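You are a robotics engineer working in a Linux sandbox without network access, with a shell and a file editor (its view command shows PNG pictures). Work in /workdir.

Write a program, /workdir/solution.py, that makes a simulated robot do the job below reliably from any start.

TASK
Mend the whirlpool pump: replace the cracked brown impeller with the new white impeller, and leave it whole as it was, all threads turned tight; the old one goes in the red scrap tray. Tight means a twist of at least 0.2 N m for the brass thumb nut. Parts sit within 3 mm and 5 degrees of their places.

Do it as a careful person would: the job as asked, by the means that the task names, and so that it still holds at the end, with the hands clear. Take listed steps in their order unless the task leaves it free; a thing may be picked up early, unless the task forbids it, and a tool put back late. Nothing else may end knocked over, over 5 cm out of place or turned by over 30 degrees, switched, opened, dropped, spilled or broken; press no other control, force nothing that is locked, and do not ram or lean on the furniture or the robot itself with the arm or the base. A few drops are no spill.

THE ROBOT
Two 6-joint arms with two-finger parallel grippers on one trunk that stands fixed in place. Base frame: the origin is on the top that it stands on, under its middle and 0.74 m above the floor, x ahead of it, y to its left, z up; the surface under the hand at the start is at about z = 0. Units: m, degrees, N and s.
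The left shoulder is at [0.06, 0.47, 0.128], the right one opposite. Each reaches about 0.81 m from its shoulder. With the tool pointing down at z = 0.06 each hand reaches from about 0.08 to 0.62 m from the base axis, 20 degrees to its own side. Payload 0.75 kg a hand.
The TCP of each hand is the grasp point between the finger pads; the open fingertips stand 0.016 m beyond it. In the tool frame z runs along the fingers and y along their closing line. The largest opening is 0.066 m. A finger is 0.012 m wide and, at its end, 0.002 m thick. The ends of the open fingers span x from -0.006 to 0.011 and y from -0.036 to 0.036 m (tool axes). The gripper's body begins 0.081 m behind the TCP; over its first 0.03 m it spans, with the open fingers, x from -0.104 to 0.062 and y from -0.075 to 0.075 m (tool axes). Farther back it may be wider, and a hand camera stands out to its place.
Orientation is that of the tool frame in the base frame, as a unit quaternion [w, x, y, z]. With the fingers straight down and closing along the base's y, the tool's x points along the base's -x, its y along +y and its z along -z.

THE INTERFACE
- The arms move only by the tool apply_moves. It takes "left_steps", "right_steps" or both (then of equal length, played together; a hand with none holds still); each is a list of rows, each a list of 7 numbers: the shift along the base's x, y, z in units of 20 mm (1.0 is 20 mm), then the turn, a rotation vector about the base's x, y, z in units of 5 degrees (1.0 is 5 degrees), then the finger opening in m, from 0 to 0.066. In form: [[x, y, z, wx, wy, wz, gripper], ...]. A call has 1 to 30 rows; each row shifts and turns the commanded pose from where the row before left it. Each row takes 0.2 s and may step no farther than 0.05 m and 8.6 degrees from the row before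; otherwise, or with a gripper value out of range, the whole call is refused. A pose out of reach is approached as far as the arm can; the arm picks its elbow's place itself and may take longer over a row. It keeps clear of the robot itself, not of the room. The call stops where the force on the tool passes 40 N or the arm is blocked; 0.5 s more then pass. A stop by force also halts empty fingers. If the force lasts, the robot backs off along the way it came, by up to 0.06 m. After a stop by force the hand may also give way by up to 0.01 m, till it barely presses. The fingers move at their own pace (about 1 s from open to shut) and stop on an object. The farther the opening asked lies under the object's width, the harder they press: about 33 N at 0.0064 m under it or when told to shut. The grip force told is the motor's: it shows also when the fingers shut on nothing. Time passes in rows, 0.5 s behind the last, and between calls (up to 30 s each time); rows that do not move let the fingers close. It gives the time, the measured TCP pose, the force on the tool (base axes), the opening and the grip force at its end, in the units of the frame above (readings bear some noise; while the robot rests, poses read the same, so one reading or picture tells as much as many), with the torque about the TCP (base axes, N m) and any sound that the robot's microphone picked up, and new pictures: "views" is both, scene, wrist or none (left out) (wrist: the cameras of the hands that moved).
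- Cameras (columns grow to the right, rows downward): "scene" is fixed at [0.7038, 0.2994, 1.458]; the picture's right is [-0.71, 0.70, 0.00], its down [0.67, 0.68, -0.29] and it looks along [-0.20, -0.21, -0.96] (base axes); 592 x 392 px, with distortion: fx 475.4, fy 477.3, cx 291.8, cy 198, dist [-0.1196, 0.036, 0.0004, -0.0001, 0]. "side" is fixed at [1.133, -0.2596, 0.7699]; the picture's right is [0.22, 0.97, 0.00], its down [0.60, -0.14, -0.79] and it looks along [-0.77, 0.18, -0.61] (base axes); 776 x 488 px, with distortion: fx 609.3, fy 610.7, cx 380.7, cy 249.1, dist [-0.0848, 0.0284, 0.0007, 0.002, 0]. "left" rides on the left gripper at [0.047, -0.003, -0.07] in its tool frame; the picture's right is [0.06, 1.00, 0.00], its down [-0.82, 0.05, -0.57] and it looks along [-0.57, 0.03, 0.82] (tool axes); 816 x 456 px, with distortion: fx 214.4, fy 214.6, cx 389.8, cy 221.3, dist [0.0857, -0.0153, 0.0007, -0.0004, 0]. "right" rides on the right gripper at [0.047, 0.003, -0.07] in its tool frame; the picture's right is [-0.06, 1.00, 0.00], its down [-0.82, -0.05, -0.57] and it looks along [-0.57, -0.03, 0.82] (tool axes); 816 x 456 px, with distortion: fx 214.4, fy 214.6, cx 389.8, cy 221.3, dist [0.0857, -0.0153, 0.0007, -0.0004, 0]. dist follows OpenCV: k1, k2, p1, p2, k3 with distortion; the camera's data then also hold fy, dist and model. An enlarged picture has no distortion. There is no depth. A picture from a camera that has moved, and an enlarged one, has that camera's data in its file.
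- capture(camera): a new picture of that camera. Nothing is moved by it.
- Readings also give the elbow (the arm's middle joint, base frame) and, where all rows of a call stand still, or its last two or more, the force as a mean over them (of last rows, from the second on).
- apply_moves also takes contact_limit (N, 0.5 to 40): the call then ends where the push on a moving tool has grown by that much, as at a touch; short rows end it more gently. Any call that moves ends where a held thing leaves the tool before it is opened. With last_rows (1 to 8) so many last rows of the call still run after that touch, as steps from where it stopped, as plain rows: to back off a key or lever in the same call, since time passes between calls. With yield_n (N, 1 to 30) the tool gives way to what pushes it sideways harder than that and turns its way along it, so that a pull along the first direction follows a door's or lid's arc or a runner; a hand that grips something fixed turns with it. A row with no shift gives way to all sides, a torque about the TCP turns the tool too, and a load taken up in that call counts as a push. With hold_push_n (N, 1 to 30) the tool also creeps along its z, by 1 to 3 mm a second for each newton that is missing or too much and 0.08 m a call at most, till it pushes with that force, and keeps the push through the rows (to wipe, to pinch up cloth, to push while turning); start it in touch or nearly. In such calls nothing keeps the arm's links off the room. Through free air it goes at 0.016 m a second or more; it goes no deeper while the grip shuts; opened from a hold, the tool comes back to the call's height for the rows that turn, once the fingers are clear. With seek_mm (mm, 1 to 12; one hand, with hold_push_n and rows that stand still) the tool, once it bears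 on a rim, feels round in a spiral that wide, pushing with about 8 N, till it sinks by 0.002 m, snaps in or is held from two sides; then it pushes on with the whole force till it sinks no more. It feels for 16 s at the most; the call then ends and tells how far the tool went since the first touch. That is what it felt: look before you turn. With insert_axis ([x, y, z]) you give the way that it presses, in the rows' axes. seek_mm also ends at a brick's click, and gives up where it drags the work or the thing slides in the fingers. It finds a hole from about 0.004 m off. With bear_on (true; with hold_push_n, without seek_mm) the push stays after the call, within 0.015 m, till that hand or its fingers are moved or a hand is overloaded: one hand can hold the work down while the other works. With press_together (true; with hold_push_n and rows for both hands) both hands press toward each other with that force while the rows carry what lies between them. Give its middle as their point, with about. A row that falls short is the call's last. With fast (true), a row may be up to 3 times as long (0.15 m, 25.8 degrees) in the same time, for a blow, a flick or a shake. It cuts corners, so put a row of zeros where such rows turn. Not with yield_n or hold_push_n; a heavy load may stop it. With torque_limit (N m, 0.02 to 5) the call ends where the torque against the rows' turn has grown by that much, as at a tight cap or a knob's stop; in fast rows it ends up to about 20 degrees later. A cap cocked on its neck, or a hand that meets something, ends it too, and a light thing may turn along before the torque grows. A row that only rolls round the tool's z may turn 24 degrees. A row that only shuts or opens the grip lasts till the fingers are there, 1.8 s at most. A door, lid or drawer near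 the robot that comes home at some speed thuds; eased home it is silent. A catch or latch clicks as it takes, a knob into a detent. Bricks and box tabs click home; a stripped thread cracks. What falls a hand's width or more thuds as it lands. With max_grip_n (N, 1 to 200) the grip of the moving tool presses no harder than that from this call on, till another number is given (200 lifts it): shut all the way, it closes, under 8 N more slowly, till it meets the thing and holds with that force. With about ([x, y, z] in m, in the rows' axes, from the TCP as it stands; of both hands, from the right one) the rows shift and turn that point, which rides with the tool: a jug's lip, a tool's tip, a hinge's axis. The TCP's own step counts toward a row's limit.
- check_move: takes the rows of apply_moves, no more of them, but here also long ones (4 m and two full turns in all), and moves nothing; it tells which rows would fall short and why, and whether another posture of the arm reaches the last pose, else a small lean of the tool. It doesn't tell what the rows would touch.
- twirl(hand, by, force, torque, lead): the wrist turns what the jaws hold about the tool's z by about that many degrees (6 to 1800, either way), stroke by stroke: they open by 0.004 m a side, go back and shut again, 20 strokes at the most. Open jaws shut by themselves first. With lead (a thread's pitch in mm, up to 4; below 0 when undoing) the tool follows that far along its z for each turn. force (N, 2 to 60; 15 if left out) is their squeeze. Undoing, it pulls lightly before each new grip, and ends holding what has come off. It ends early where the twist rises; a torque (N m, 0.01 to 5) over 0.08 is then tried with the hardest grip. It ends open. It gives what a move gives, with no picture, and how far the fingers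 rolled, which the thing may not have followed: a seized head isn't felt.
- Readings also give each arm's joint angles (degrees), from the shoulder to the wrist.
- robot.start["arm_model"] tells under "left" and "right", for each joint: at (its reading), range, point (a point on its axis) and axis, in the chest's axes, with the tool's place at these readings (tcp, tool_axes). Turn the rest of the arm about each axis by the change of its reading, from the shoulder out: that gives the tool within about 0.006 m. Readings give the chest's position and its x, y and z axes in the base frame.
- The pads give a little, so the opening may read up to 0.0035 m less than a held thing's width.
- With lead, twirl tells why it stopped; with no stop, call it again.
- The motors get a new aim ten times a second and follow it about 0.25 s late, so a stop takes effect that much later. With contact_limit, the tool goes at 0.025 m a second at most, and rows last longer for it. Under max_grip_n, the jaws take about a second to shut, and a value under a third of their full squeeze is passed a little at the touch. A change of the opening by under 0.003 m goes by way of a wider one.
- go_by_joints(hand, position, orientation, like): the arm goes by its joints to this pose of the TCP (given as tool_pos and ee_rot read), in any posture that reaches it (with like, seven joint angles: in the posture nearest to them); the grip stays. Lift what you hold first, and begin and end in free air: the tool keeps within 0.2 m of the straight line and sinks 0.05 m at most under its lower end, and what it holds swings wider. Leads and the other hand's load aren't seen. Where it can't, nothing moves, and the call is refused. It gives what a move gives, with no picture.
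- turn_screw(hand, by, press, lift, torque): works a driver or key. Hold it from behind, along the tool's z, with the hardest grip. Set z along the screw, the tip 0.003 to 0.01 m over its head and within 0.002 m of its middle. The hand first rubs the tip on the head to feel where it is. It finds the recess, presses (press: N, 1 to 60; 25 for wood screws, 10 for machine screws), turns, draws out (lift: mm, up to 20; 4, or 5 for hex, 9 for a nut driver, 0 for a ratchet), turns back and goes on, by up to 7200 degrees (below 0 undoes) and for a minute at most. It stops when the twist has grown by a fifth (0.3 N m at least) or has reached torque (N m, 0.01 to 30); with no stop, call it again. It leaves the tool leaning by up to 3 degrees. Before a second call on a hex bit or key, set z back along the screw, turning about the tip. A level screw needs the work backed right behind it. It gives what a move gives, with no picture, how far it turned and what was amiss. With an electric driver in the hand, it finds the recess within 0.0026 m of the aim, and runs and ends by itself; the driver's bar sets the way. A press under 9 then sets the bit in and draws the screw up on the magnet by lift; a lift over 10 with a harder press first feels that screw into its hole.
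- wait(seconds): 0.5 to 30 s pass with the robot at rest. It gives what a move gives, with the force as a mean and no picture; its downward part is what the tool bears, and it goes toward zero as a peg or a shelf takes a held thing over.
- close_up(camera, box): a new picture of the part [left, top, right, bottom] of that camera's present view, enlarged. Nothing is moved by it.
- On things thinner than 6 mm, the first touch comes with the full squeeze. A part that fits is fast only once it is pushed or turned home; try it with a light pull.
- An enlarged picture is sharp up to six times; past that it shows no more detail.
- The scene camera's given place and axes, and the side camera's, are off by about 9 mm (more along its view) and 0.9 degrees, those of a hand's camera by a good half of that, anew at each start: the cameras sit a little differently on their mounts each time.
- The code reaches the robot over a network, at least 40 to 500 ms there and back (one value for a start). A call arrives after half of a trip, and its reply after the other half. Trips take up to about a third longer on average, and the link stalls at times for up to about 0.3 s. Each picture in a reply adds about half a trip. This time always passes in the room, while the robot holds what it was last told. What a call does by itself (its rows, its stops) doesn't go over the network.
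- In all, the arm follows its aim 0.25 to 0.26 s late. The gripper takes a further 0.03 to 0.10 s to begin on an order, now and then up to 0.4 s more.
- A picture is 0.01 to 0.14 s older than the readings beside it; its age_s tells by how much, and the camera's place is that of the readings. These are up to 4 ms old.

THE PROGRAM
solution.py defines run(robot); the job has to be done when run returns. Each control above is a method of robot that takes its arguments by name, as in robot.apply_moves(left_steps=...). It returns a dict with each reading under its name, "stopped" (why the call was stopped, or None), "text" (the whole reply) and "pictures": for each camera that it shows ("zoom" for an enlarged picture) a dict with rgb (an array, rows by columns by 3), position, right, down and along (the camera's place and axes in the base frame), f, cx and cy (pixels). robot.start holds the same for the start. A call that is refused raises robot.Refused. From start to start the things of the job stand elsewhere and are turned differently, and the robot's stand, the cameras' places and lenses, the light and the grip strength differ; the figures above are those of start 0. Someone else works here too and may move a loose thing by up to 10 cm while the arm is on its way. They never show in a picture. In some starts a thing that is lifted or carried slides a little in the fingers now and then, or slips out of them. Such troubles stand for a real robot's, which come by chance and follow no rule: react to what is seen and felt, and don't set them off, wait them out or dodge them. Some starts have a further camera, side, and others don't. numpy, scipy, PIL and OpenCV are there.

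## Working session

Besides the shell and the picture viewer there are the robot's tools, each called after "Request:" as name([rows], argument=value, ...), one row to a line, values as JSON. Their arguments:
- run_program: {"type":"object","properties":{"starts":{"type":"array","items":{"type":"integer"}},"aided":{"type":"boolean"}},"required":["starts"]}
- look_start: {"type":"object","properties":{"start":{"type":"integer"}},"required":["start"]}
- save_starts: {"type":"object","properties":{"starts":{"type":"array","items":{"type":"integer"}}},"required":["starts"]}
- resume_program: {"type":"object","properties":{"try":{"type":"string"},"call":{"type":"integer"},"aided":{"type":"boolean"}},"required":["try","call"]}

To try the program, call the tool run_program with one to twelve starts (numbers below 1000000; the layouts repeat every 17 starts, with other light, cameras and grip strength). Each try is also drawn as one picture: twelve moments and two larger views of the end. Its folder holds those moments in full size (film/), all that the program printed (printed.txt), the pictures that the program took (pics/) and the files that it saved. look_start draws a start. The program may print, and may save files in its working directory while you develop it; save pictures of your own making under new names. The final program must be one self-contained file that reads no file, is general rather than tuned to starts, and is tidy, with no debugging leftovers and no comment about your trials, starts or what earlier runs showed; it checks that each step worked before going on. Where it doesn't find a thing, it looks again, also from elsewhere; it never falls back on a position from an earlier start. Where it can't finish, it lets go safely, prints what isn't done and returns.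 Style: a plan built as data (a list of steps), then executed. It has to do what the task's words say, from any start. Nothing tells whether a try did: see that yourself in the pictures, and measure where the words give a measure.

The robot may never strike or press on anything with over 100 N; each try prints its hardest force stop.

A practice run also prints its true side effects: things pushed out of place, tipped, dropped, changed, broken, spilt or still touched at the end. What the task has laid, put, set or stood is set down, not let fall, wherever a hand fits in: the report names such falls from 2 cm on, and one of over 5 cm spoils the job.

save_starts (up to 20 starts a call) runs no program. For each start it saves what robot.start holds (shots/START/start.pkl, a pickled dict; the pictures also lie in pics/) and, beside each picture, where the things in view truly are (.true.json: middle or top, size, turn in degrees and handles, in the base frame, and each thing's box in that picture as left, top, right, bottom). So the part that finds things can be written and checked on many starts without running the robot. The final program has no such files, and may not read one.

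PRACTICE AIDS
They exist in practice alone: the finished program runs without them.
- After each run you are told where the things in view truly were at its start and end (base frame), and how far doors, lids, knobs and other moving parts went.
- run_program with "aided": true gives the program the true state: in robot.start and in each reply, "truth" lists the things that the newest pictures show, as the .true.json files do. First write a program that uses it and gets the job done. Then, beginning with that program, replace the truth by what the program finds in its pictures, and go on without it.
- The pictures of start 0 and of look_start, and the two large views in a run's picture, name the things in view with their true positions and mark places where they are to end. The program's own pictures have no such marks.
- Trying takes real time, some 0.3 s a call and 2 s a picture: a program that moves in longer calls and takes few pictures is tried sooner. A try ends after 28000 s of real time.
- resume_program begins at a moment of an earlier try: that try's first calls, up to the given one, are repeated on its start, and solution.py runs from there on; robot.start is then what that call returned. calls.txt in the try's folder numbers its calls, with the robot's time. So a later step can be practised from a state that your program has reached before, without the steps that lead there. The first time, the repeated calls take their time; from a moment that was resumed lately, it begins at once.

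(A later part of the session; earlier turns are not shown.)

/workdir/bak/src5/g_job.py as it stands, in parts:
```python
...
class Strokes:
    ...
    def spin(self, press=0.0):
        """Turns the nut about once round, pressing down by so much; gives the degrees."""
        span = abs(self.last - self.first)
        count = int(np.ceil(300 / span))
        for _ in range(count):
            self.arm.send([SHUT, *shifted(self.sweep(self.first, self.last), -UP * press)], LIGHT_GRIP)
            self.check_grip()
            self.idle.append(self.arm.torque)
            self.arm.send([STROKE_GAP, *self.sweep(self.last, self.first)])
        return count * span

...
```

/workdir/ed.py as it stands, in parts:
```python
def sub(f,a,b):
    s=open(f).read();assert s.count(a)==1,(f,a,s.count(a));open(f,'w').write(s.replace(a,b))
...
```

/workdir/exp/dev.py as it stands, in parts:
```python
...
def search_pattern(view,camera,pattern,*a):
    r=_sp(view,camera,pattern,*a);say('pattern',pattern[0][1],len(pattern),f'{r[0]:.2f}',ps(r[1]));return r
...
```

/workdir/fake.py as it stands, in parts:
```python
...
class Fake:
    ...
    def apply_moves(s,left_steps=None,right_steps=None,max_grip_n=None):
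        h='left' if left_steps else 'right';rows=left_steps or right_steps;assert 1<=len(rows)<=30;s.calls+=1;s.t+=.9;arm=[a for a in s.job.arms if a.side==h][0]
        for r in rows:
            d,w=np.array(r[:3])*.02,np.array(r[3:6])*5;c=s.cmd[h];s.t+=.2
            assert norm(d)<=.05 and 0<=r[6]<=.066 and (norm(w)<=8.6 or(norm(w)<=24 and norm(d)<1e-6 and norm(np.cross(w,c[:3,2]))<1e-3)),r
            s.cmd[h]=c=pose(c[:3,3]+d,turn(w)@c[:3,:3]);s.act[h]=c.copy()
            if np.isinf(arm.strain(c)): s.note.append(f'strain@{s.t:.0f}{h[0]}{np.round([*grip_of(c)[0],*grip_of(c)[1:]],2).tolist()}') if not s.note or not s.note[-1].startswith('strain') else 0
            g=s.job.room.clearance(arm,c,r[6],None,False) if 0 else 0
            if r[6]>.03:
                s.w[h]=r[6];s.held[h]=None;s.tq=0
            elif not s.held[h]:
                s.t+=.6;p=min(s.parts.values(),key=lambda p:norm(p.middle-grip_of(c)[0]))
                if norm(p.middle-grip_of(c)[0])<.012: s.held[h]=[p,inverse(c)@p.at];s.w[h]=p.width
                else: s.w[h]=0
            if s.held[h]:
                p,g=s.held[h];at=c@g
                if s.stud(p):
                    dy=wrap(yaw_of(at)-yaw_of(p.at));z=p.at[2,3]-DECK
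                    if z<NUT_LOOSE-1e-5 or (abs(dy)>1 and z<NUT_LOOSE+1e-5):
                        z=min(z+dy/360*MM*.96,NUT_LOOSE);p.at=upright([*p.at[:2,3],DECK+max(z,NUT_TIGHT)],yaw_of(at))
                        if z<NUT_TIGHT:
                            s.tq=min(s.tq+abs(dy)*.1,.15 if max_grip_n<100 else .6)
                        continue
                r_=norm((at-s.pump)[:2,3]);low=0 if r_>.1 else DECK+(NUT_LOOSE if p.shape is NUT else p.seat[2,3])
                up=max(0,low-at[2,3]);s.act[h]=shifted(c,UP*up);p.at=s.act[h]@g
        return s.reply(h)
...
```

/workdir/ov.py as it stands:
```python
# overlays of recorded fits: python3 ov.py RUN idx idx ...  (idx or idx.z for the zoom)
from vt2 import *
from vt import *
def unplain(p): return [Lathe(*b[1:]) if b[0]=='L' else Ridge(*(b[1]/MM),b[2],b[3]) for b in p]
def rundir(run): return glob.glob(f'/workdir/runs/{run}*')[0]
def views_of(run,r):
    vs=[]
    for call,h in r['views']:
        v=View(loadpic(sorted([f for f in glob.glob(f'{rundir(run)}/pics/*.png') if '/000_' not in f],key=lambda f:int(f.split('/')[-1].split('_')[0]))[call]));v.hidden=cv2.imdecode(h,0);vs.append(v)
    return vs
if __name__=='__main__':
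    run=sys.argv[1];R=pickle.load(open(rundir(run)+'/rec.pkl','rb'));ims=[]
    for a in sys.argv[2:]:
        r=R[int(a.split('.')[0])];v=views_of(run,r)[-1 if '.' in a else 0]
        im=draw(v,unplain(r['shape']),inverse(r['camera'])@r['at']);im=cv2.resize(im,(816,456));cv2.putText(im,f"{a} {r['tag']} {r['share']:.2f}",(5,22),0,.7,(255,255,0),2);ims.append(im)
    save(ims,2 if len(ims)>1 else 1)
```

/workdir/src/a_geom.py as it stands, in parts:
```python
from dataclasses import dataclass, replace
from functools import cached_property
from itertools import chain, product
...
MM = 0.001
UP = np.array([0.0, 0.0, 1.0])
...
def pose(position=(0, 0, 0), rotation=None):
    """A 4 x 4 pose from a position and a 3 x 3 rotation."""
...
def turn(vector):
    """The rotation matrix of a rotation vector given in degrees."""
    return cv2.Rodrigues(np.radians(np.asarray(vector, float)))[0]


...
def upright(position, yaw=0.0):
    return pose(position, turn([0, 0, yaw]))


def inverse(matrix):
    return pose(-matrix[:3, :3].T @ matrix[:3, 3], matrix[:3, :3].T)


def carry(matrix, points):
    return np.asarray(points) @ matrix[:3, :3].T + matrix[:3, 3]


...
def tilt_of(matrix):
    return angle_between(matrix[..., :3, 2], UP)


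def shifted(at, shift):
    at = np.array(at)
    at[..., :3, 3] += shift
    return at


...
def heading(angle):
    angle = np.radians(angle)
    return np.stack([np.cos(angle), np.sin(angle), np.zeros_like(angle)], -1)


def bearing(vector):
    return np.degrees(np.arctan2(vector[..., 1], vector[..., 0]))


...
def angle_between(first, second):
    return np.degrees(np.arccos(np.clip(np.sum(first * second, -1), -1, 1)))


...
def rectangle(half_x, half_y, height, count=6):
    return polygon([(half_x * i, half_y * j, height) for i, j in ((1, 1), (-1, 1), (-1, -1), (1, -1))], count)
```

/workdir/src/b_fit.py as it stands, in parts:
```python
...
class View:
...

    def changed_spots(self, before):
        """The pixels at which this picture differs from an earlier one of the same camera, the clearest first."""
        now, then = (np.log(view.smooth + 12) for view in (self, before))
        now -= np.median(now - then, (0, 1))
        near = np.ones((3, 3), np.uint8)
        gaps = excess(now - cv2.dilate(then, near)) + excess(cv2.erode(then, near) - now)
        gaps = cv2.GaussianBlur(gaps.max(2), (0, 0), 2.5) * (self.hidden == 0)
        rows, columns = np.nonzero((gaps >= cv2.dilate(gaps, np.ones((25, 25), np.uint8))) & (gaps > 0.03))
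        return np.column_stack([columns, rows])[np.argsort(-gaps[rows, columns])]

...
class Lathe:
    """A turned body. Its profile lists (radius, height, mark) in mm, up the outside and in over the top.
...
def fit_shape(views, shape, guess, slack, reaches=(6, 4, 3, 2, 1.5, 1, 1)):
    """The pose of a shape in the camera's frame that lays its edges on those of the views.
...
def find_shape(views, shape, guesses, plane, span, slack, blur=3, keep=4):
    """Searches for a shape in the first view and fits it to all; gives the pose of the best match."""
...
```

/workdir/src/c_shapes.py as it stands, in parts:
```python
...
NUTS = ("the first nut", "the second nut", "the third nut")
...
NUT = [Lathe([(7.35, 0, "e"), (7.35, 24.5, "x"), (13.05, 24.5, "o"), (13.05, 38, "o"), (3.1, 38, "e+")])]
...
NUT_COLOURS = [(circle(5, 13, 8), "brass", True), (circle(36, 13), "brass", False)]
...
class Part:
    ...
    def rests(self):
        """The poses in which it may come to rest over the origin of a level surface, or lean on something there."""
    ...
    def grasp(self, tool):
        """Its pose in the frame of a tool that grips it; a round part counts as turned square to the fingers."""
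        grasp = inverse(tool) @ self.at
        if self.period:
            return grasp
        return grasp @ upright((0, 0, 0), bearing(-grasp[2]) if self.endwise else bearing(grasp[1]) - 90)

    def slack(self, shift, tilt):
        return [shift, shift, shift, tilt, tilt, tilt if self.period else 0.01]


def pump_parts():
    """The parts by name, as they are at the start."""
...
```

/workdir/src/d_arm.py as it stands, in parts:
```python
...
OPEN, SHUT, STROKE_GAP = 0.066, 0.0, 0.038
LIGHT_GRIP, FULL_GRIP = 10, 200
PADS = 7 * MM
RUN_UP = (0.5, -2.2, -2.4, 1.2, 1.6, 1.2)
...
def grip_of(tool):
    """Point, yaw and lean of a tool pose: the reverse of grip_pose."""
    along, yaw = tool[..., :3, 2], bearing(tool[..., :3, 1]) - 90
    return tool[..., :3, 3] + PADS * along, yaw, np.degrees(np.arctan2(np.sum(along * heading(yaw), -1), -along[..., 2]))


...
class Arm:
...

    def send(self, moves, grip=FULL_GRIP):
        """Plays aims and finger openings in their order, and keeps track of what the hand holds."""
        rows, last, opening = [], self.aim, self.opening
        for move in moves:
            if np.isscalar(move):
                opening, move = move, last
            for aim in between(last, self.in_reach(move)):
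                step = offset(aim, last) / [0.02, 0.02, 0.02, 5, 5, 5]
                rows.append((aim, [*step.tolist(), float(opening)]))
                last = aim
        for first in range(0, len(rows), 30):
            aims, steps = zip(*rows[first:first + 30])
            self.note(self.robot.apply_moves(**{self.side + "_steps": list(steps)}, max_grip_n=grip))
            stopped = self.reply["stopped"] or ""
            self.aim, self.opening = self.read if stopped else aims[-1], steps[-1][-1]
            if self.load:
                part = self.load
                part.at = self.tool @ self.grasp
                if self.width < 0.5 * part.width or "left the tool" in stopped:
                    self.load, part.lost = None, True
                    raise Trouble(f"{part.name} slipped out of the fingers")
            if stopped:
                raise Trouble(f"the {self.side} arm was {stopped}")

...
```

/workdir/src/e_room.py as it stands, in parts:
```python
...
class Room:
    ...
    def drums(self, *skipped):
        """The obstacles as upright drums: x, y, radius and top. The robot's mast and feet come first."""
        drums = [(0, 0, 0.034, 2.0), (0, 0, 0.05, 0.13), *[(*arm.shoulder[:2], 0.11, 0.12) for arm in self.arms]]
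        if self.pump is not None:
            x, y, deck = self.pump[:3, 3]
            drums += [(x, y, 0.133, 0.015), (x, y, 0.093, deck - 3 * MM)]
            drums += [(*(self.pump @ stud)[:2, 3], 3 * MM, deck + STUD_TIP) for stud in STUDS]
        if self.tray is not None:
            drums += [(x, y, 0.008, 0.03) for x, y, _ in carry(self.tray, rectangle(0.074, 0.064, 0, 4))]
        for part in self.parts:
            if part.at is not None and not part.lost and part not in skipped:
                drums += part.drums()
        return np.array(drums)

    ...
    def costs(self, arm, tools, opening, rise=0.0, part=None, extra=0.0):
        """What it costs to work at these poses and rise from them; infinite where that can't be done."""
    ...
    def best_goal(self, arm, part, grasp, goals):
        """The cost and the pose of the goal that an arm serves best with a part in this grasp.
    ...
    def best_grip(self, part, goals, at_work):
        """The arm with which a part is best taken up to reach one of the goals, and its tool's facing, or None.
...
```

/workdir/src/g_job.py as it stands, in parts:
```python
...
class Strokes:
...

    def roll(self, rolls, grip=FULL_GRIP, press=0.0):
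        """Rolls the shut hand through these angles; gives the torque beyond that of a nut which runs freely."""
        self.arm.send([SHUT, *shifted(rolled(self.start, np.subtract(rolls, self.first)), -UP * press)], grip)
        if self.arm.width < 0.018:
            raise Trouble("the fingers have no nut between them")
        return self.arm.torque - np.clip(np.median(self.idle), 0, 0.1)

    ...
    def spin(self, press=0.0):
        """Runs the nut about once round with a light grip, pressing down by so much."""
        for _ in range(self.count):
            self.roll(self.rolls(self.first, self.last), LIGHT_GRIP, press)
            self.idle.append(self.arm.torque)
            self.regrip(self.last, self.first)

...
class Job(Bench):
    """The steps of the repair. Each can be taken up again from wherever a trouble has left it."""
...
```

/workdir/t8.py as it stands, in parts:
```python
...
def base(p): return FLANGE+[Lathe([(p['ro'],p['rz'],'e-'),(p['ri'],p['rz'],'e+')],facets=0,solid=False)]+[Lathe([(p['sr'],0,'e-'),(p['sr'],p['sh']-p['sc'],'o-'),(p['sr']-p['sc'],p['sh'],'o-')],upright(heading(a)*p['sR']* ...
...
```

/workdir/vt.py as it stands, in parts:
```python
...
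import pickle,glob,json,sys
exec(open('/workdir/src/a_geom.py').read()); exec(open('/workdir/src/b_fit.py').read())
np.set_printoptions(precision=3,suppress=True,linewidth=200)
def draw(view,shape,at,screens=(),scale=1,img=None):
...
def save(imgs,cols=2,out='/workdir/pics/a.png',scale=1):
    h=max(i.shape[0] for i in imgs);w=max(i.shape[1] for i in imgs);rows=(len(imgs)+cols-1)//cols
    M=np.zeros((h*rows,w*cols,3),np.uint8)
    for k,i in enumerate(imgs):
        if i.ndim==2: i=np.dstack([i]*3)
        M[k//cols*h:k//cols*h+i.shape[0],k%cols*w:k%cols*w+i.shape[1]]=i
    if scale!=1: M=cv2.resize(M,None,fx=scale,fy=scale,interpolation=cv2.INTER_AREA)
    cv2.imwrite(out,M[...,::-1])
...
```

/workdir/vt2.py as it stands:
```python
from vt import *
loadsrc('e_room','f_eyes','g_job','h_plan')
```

View /workdir/pics/a.png

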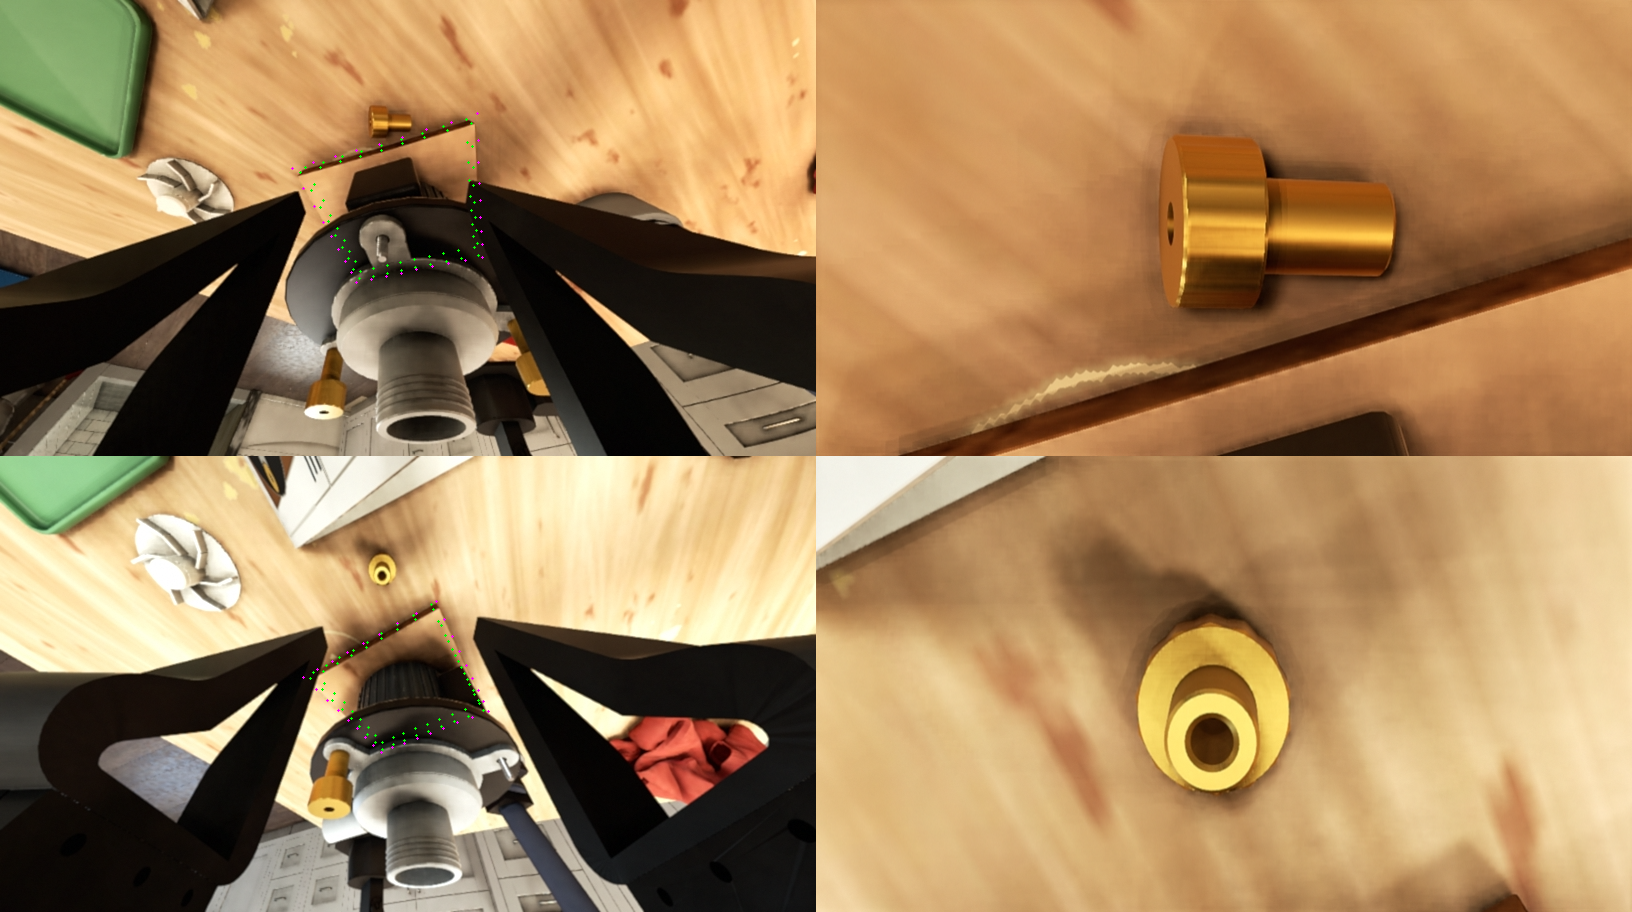

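```bash
cd /workdir && export OMP_NUM_THREADS=1 && cat > t26.py <<'E'
from ov import *
import time,copy
def yellow(v):
    y=copy.copy(v);logs=np.log(v.smooth+8);y.smooth=np.dstack([(logs[...,1]-logs[...,2])*K]*3);y.maps={};return y
K=float(sys.argv[1]) if sys.argv[1:] else 120
SIL=[Lathe([(7.35, 0, "o-"), (7.35, 24.5, "x-"), (13.05, 24.5, "o-"), (13.05, 38, "o-"), (3.1, 38, "x")])]
part=pump_parts()[NUTS[0]];ims=[]
CASES=(('021_start3',23,.138),('021_start6',23,.138),('021_start6',25,.138),('022_start3',21,0),('022_start3',22,0),('022_start3',23,0),('022_start3',25,0),('022_start3',28,0),('022_start6',22,0))
for run,i,z0 in CASES:
    R=pickle.load(open(rundir(run)+'/rec.pkl','rb'));r=R[i];vs=sorted(views_of(run,r),key=lambda v:v.focal[0]);cam=r['camera']
    c=carry(r['at'],UP*.019);e=cam[:3,3];spot=e+(c-e)*(e[2]-z0-.013)/(e[2]-c[2])-UP*.013
    score,at=search_pattern(vs[0],cam,NUT_COLOURS,spot,.05,.006,[0])
    gs=[shifted(rest,at[:3,3]) for rest in part.rests()];base=inverse(cam);sl=np.array(part.slack(10,12),float)
    ys=[yellow(v) for v in vs];print(run,i,score)
    for name,views,shape in (('rgb',vs,NUT),('yel',ys,SIL),('yeu',ys,NUT),('all',ys+vs,NUT)):
        t=time.time();a=find_shape(views,shape,base@np.array(gs),base,.02,sl,3,16);a,sh,n=fit_shape(views,shape,a,sl);w=cam@a
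        print('  ',name,f'{sh:.2f}',n,(carry(w,UP*.019)*1000).round(1),f'{tilt_of(w):.0f} {bearing(w[:3,2]):.0f} {time.time()-t:.1f}s',f'rgbshare {fit_shape(vs,NUT,a,np.full(6,.01),(1,))[1]:.2f}')
        if name=='yel':
            im=draw(ys[1],shape,a,img=np.clip(ys[1].smooth*150/K,0,255).astype(np.uint8));ims.append(cv2.resize(im,(612,342)))
save(ims,3)
E
python3 t26.py
```

```text
021_start3 23 1.0
   rgb 0.62 260 [ 282.9 -101.1  151.8] 76 27 2.7s rgbshare 0.62
   yel 0.61 278 [ 281.7 -102.1  153.1] 55 26 2.4s rgbshare 0.43
   yeu 0.65 308 [ 281.9 -102.   152. ] 85 28 2.7s rgbshare 0.53
   all 0.64 620 [ 281.7 -101.7  150.6] 88 28 2.9s rgbshare 0.67
021_start6 23 1.0
   rgb 0.60 330 [ 159.6 -143.3  154.1] 73 -26 2.8s rgbshare 0.60
   yel 0.77 282 [ 159.6 -142.5  149.7] 74 -26 2.7s rgbshare 0.65
   yeu 0.74 330 [ 159.5 -142.6  150.5] 76 -26 2.4s rgbshare 0.72
   all 0.72 660 [ 159.5 -142.6  150.6] 76 -26 3.2s rgbshare 0.71
021_start6 25 1.0
   rgb 0.68 334 [ 158.3 -142.   154.5] 83 -25 2.7s rgbshare 0.68
   yel 0.79 282 [ 159.8 -142.   150.5] 74 -26 2.3s rgbshare 0.63
   yeu 0.76 330 [ 159.8 -142.1  151.2] 76 -26 2.0s rgbshare 0.70
   all 0.73 660 [ 159.8 -142.2  151.4] 76 -26 2.7s rgbshare 0.70
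022_start3 21 1.0
   rgb 0.74 332 [ 244.6 -153.4    9.8] 77 -11 2.1s rgbshare 0.74
   yel 0.73 284 [ 244.1 -153.5   12.9] 75 -10 2.1s rgbshare 0.60
   yeu 0.73 332 [ 244.8 -153.1    5.3] 76 -10 2.1s rgbshare 0.69
   all 0.72 664 [ 244.7 -153.3    7.5] 77 -11 2.6s rgbshare 0.74
022_start3 22 1.0
   rgb 0.51 330 [ 244.4 -155.1    7.5] 80 -1 2.2s rgbshare 0.52
   yel 0.77 284 [ 244.7 -153.3   11.6] 76 -10 2.2s rgbshare 0.72
   yeu 0.74 332 [ 245.  -152.6    8.5] 76 -10 2.3s rgbshare 0.68
   all 0.73 664 [ 244.8 -153.4   11.6] 76 -10 3.2s rgbshare 0.75
022_start3 23 1.0
   rgb 0.77 336 [ 245.  -153.2   10.8] 78 -10 2.2s rgbshare 0.77
   yel 0.57 278 [ 244.  -152.6    9.8] 60 -14 2.4s rgbshare 0.46
   yeu 0.75 332 [ 244.9 -152.9   10.4] 76 -11 2.6s rgbshare 0.70
   all 0.75 664 [ 245.  -153.    10.4] 77 -10 2.6s rgbshare 0.76
022_start3 25 1.0
   rgb 0.52 332 [ 246.2 -147.4   10.8] 73 178 2.1s rgbshare 0.52
   yel 0.77 284 [ 244.8 -152.9    7.3] 75 -11 2.0s rgbshare 0.67
   yeu 0.75 332 [ 244.9 -152.9    7.8] 76 -11 2.4s rgbshare 0.70
   all 0.74 664 [ 244.7 -153.6   11.2] 76 -10 2.9s rgbshare 0.75
022_start3 28 1.0
   rgb 0.73 330 [ 245.8 -153.8   11.4] 76 -10 2.3s rgbshare 0.73
   yel 0.76 282 [ 245.5 -153.6   11.5] 75 -10 2.2s rgbshare 0.64
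   yeu 0.74 330 [ 245.6 -153.7   11.7] 75 -10 2.0s rgbshare 0.67
   all 0.72 660 [ 245.7 -153.8   11.5] 76 -10 2.8s rgbshare 0.72
022_start6 22 1.0
   rgb 0.83 336 [ 248.6 -213.6   20.7] 180 120 2.5s rgbshare 0.83
   yel 0.72 192 [ 247.4 -213.1   11.2] 15 -50 2.7s rgbshare 0.43
   yeu 0.73 336 [ 248.7 -214.6   27.3] 179 -64 1.8s rgbshare 0.64
   all 0.73 672 [ 248.6 -213.5   20.5] 180 -149 2.8s rgbshare 0.81
```

View /workdir/pics/a.png

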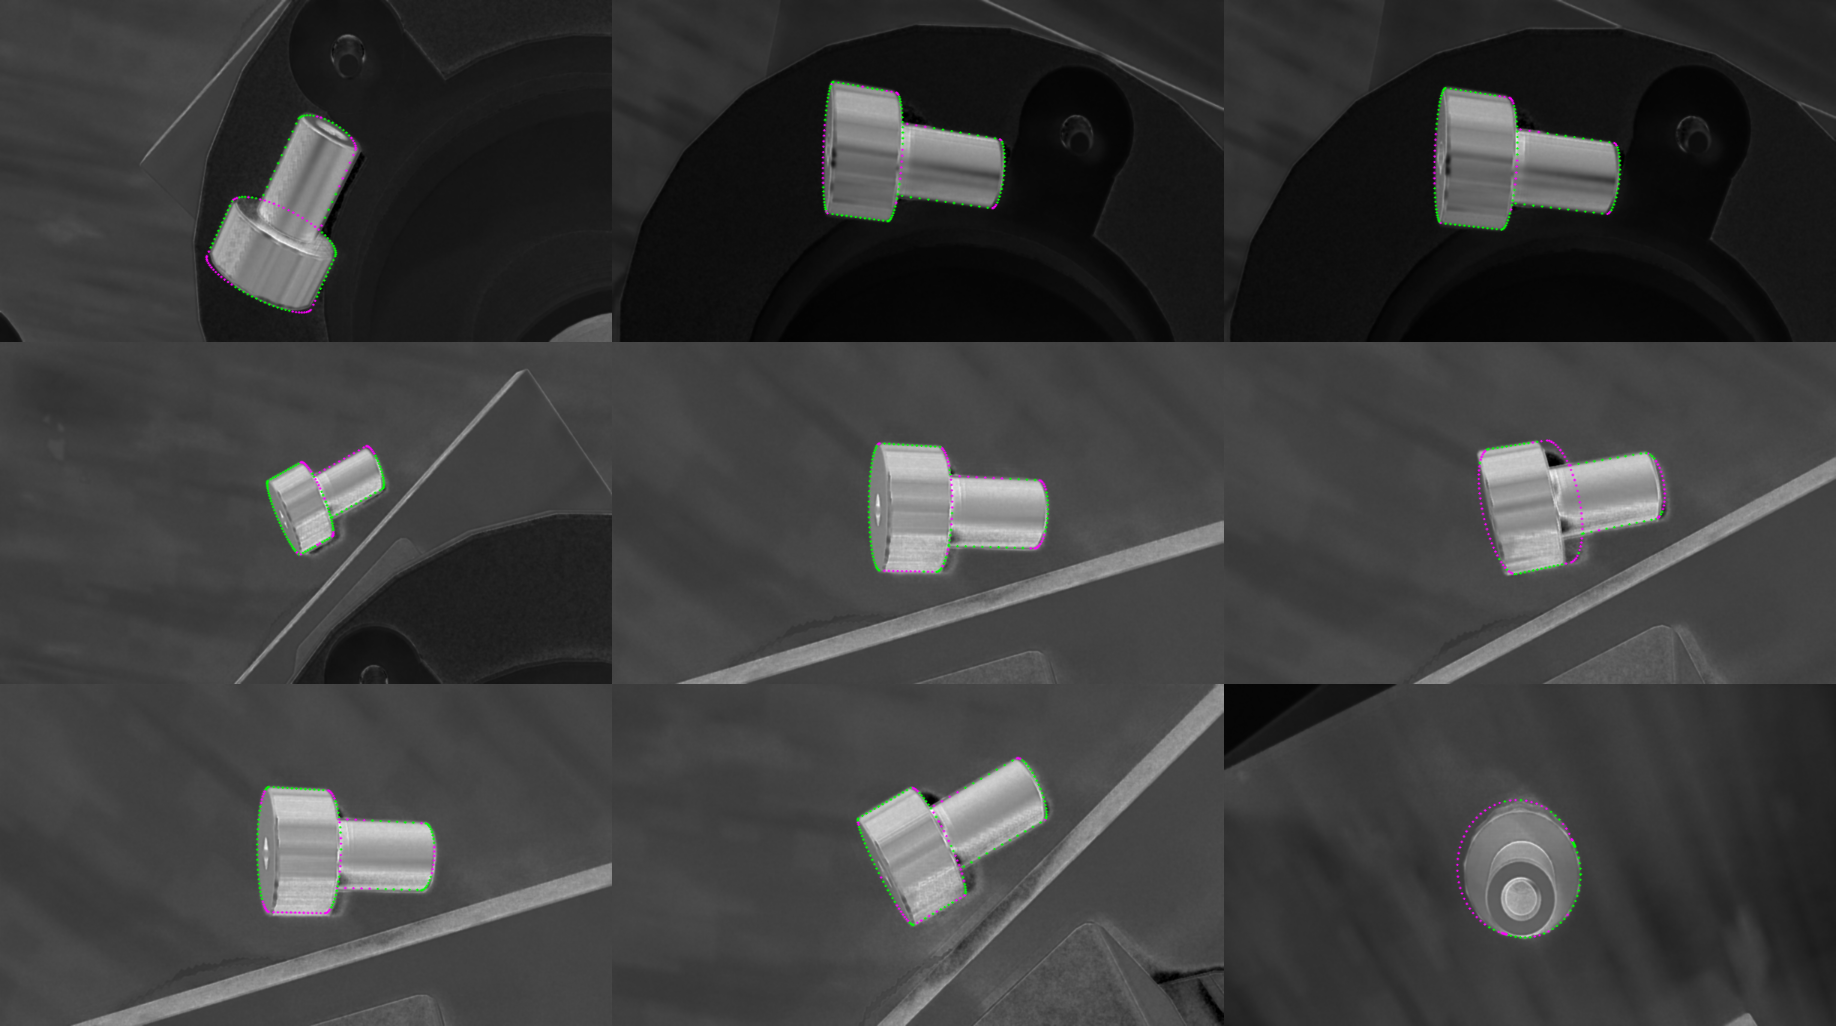

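```bash
cd /workdir && export OMP_NUM_THREADS=1 && cat > t27.py <<'E'
from ov import *
import time,copy
def yellow(v):
    y=copy.copy(v);logs=np.log(v.smooth+8);y.smooth=np.dstack([(logs[...,1]-logs[...,2])*120]*3);y.maps={};return y
for run in sys.argv[1:]:
    R=pickle.load(open(rundir(run)+'/rec.pkl','rb'));out=[]
    for i,r in enumerate(R):
        if r['tag']!='nut': continue
        vs=views_of(run,r);cam=r['camera'];g=inverse(cam)@r['guess'];sl=np.array(r['slack'],float)
        a,s,n=fit_shape([yellow(v) for v in vs]+vs,NUT,g,sl);w=cam@a
        d=(carry(w,UP*.02)-carry(r['at'],UP*.02))*1000
        out.append((i,len(vs),r['share'],s,*d,angle_between(w[:3,2],r['at'][:3,2])))
    o=np.array(out);print(run,len(o));print(np.percentile(o[:,2:],[0,5,25,50,75,95,100],axis=0))
    print(o[(o[:,3]<.62)|(o[:,2]<.62)|(np.abs(o[:,4:7]).max(1)>1)])
E
python3 t27.py 022_start0 > /tmp/a.txt & python3 t27.py 022_start14 020_start5; wait; cat /tmp/a.txt
```

```text
022_start14 112
[[ 0.746  0.611 -0.481 -0.507 -0.991  0.013]
 [ 0.771  0.642 -0.246 -0.376 -0.616  0.039]
 [ 0.803  0.714 -0.098 -0.199 -0.363  0.104]
 [ 0.829  0.744 -0.02  -0.107 -0.21   0.179]
 [ 0.851  0.767  0.039  0.053 -0.047  0.404]
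 [ 0.873  0.793  0.184  0.184  0.311  0.809]
 [ 0.898  0.81   0.395  0.498  0.871  1.258]]
[[ 44.      1.      0.76    0.611  -0.018  -0.084   0.018   0.105]
 [206.      1.      0.853   0.618   0.02    0.115  -0.194   0.174]]
020_start5 71
[[ 0.247  0.179 -0.352 -1.202 -1.022  0.034]
 [ 0.437  0.391 -0.27  -0.774 -0.544  0.062]
 [ 0.832  0.768 -0.098 -0.311 -0.293  0.134]
 [ 0.857  0.788 -0.022 -0.125 -0.178  0.212]
 [ 0.876  0.814  0.097  0.02   0.013  0.466]
 [ 0.908  0.834  0.515  0.12   0.412  1.054]
 [ 0.917  0.862  0.825  0.262  0.965  1.239]]
[[67.     2.     0.328  0.29   0.045 -0.797 -0.325  0.246]
 [82.     2.     0.361  0.41  -0.002 -1.202 -1.022  0.399]
 [84.     2.     0.247  0.179 -0.264 -0.544 -0.57   0.227]
 [86.     1.     0.35   0.258  0.025  0.209  0.058  0.219]
 [87.     2.     0.514  0.372 -0.276 -0.402  0.028  0.289]]
022_start0 122
[[ 0.756  0.62  -0.427 -0.314 -0.932  0.024]
 [ 0.784  0.684 -0.254 -0.251 -0.504  0.055]
 [ 0.825  0.75  -0.106 -0.102 -0.289  0.15 ]
 [ 0.852  0.776 -0.029 -0.016 -0.077  0.224]
 [ 0.872  0.796  0.027  0.055  0.081  0.34 ]
 [ 0.902  0.827  0.159  0.258  0.618  0.589]
 [ 0.945  0.859  0.238  0.506  1.601  1.083]]
[[ 44.      1.      0.898   0.62   -0.024  -0.054   0.082   0.149]
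 [154.      2.      0.804   0.745  -0.427   0.168   1.601   0.582]
 [155.      2.      0.784   0.779  -0.378   0.101   1.067   0.34 ]]
```

```bash
cd /workdir && export OMP_NUM_THREADS=1 && cat > /tmp/e1.py <<'E'
from ed import *
sub('src/a_geom.py','from dataclasses import dataclass, replace\n','from copy import copy\nfrom dataclasses import dataclass\n')
sub('src/b_fit.py','''    def changed_spots(self, before):''','''    def yellowness(self):
        """A copy that shows only how yellow things are, so that brass stands out whatever it mirrors."""
        view, logs = copy(self), np.log(self.smooth + 8)
        view.smooth, view.maps = np.dstack([120 * (logs[..., 1] - logs[..., 2])] * 3), {}
        return view

    def changed_spots(self, before):''')
sub('src/e_room.py','''            drums += [(x, y, 0.133, 0.015), (x, y, 0.093, deck - 3 * MM)]
''','''            drums += [(x, y, 0.093, deck - 3 * MM)]
            drums += [(x, y, 0.022, 0.015) for x, y, _ in carry(self.pump, rectangle(0.07, 0.07, 0, 4))]
''')
# full grip for spins
sub('src/d_arm.py','LIGHT_GRIP, FULL_GRIP = 10, 200\n','')
sub('src/d_arm.py','def send(self, moves, grip=FULL_GRIP):','def send(self, moves):')
sub('src/d_arm.py',''': list(steps)}, max_grip_n=grip))''',''': list(steps)}))''')
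sub('src/g_job.py','def roll(self, rolls, grip=FULL_GRIP, press=0.0):','def roll(self, rolls, press=0.0):')
sub('src/g_job.py','-UP * press)], grip)','-UP * press)])')
sub('src/g_job.py','round with a light grip, pressing','round, pressing')
sub('src/g_job.py','self.last), LIGHT_GRIP, press)','self.last), press)')
sub('fake.py','.15 if max_grip_n<100 else .6','.6')
E
PYTHONPATH=. python3 /tmp/e1.py
cat > t28.py <<'E'
# where can a lying nut be stood up?  map over distance and direction, in free space
from fake import *
F=Fake(0);job=Job(F);room=job.room;room.floor=0;arm=job.arms[1];nut=job.parts[NUTS[0]];nut.on_pump=None;room.arms=[arm]
pts=np.array([arm.shoulder*[1,1,0]+d*heading(20) for d in np.arange(.2,.7,.03)])
goals=np.array([upright(p,y) for p in pts for y in range(0,360,30)]);goals=(goals,np.zeros(len(goals)))
for tilt in (77,90):
  print('tilt',tilt,' head direction 0=away from the shoulder')
  for d in (.22,.28,.35,.42,.5,.57,.64):
    row=[]
    for dirn in range(0,181,30):
        nut.at=upright(arm.shoulder*[1,1,0]+d*heading(20)+UP*.012,20+dirn)@pose(rotation=turn([0,tilt,0]))@pose(-UP*.019)
        g=room.best_grip(nut,goals,arm)
        if g:
            t=shifted(g[1],nut.middle);c,goal=room.best_goal(arm,nut,nut.grasp(t),goals);c0=room.costs(arm,t[None],nut.opening,nut.rise,nut)[0]
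            row.append(f'{grip_of(t)[2]:4.0f}>{grip_of(goal@inverse(nut.grasp(t)))[2]:3.0f} c{c0+c:3.0f}')
        else: row.append('      -      ')
    print(d,' |'.join(row),flush=True)
E
time python3 t28.py
```

```text
tilt 77  head direction 0=away from the shoulderTraceback (most recent call last):
  File "/workdir/t28.py", line 12, in <module>
    g=room.best_grip(nut,goals,arm)
  File "/workdir/fake.py", line 84, in g
    if m: F.note.append(m)
          ^
NameError: name 'F' is not defined. Did you mean: 'f'?

real	0m1.546s
user	0m1.314s
sys	0m0.202s
```

```bash
cd /workdir && export OMP_NUM_THREADS=1 && sed -i 's/^F=Fake(0);/import fake;fake.F=F=Fake(0);/' t28.py && time python3 t28.py
```

```text
tilt 77  head direction 0=away from the shoulder
0.22  -45> 32 c 10 | -45> 32 c 10 | -45> 32 c 10 | -45> 32 c 10 | -35> 42 c 11 | -30> 47 c 13 |      -      
0.28  -45> 32 c 10 | -45> 32 c 10 | -45> 32 c 10 | -45> 32 c 11 | -35> 42 c 11 | -30> 47 c 12 |  25>-52 c 11
0.35  -45> 32 c 10 | -45> 32 c 10 | -45> 32 c 10 | -45> 32 c 11 | -35> 42 c 11 |  30>-47 c 12 |  25>-52 c 11
0.42  -30> 47 c 10 | -35> 42 c 10 | -45> 32 c 10 | -45> 32 c 11 | -35> 42 c 12 |  30>-47 c 12 |  25>-52 c 11
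0.5  -15> 62 c 15 | -20> 57 c 14 | -30> 47 c 12 | -40> 37 c 11 | -40> 37 c 12 |  30>-47 c 11 |  30>-47 c 10
0.57       -       |      -       |      -       | -35> 42 c 13 |  30>-47 c 11 |  30>-47 c 11 |  35>-42 c 10
0.64       -       |      -       |      -       |      -       |  40>-37 c 13 |  35>-42 c 10 |  35>-42 c 10
tilt 90  head direction 0=away from the shoulder
0.22  -45> 45 c 11 | -45> 45 c 12 | -45> 45 c 12 | -45> 45 c 12 | -45> 45 c 13 | -30> 61 c 17 |      -      
0.28  -45> 45 c 11 | -45> 45 c 12 | -45> 45 c 12 | -45> 45 c 12 | -45> 45 c 13 | -45> 45 c 15 | -30> 61 c 18
0.35  -45> 45 c 11 | -45> 45 c 12 | -45> 45 c 12 | -45> 45 c 12 | -45> 45 c 13 | -40> 50 c 15 | -30> 61 c 18
0.42  -40> 50 c 13 | -45> 45 c 12 | -45> 45 c 12 | -45> 45 c 13 | -45> 45 c 13 | -40> 50 c 15 | -40> 51 c 18
0.5       -       | -20> 70 c 18 | -40> 50 c 14 | -45> 45 c 13 | -45> 45 c 13 | -40> 50 c 15 |  35>-56 c 15
0.57       -       |      -       |      -       | -35> 55 c 17 | -45> 45 c 13 |  40>-50 c 14 |  35>-55 c 13
0.64       -       |      -       |      -       |      -       |  45>-45 c 14 |  45>-45 c 13 |  40>-50 c 12
real	1m11.012s
user	1m10.811s
sys	0m0.172s
```

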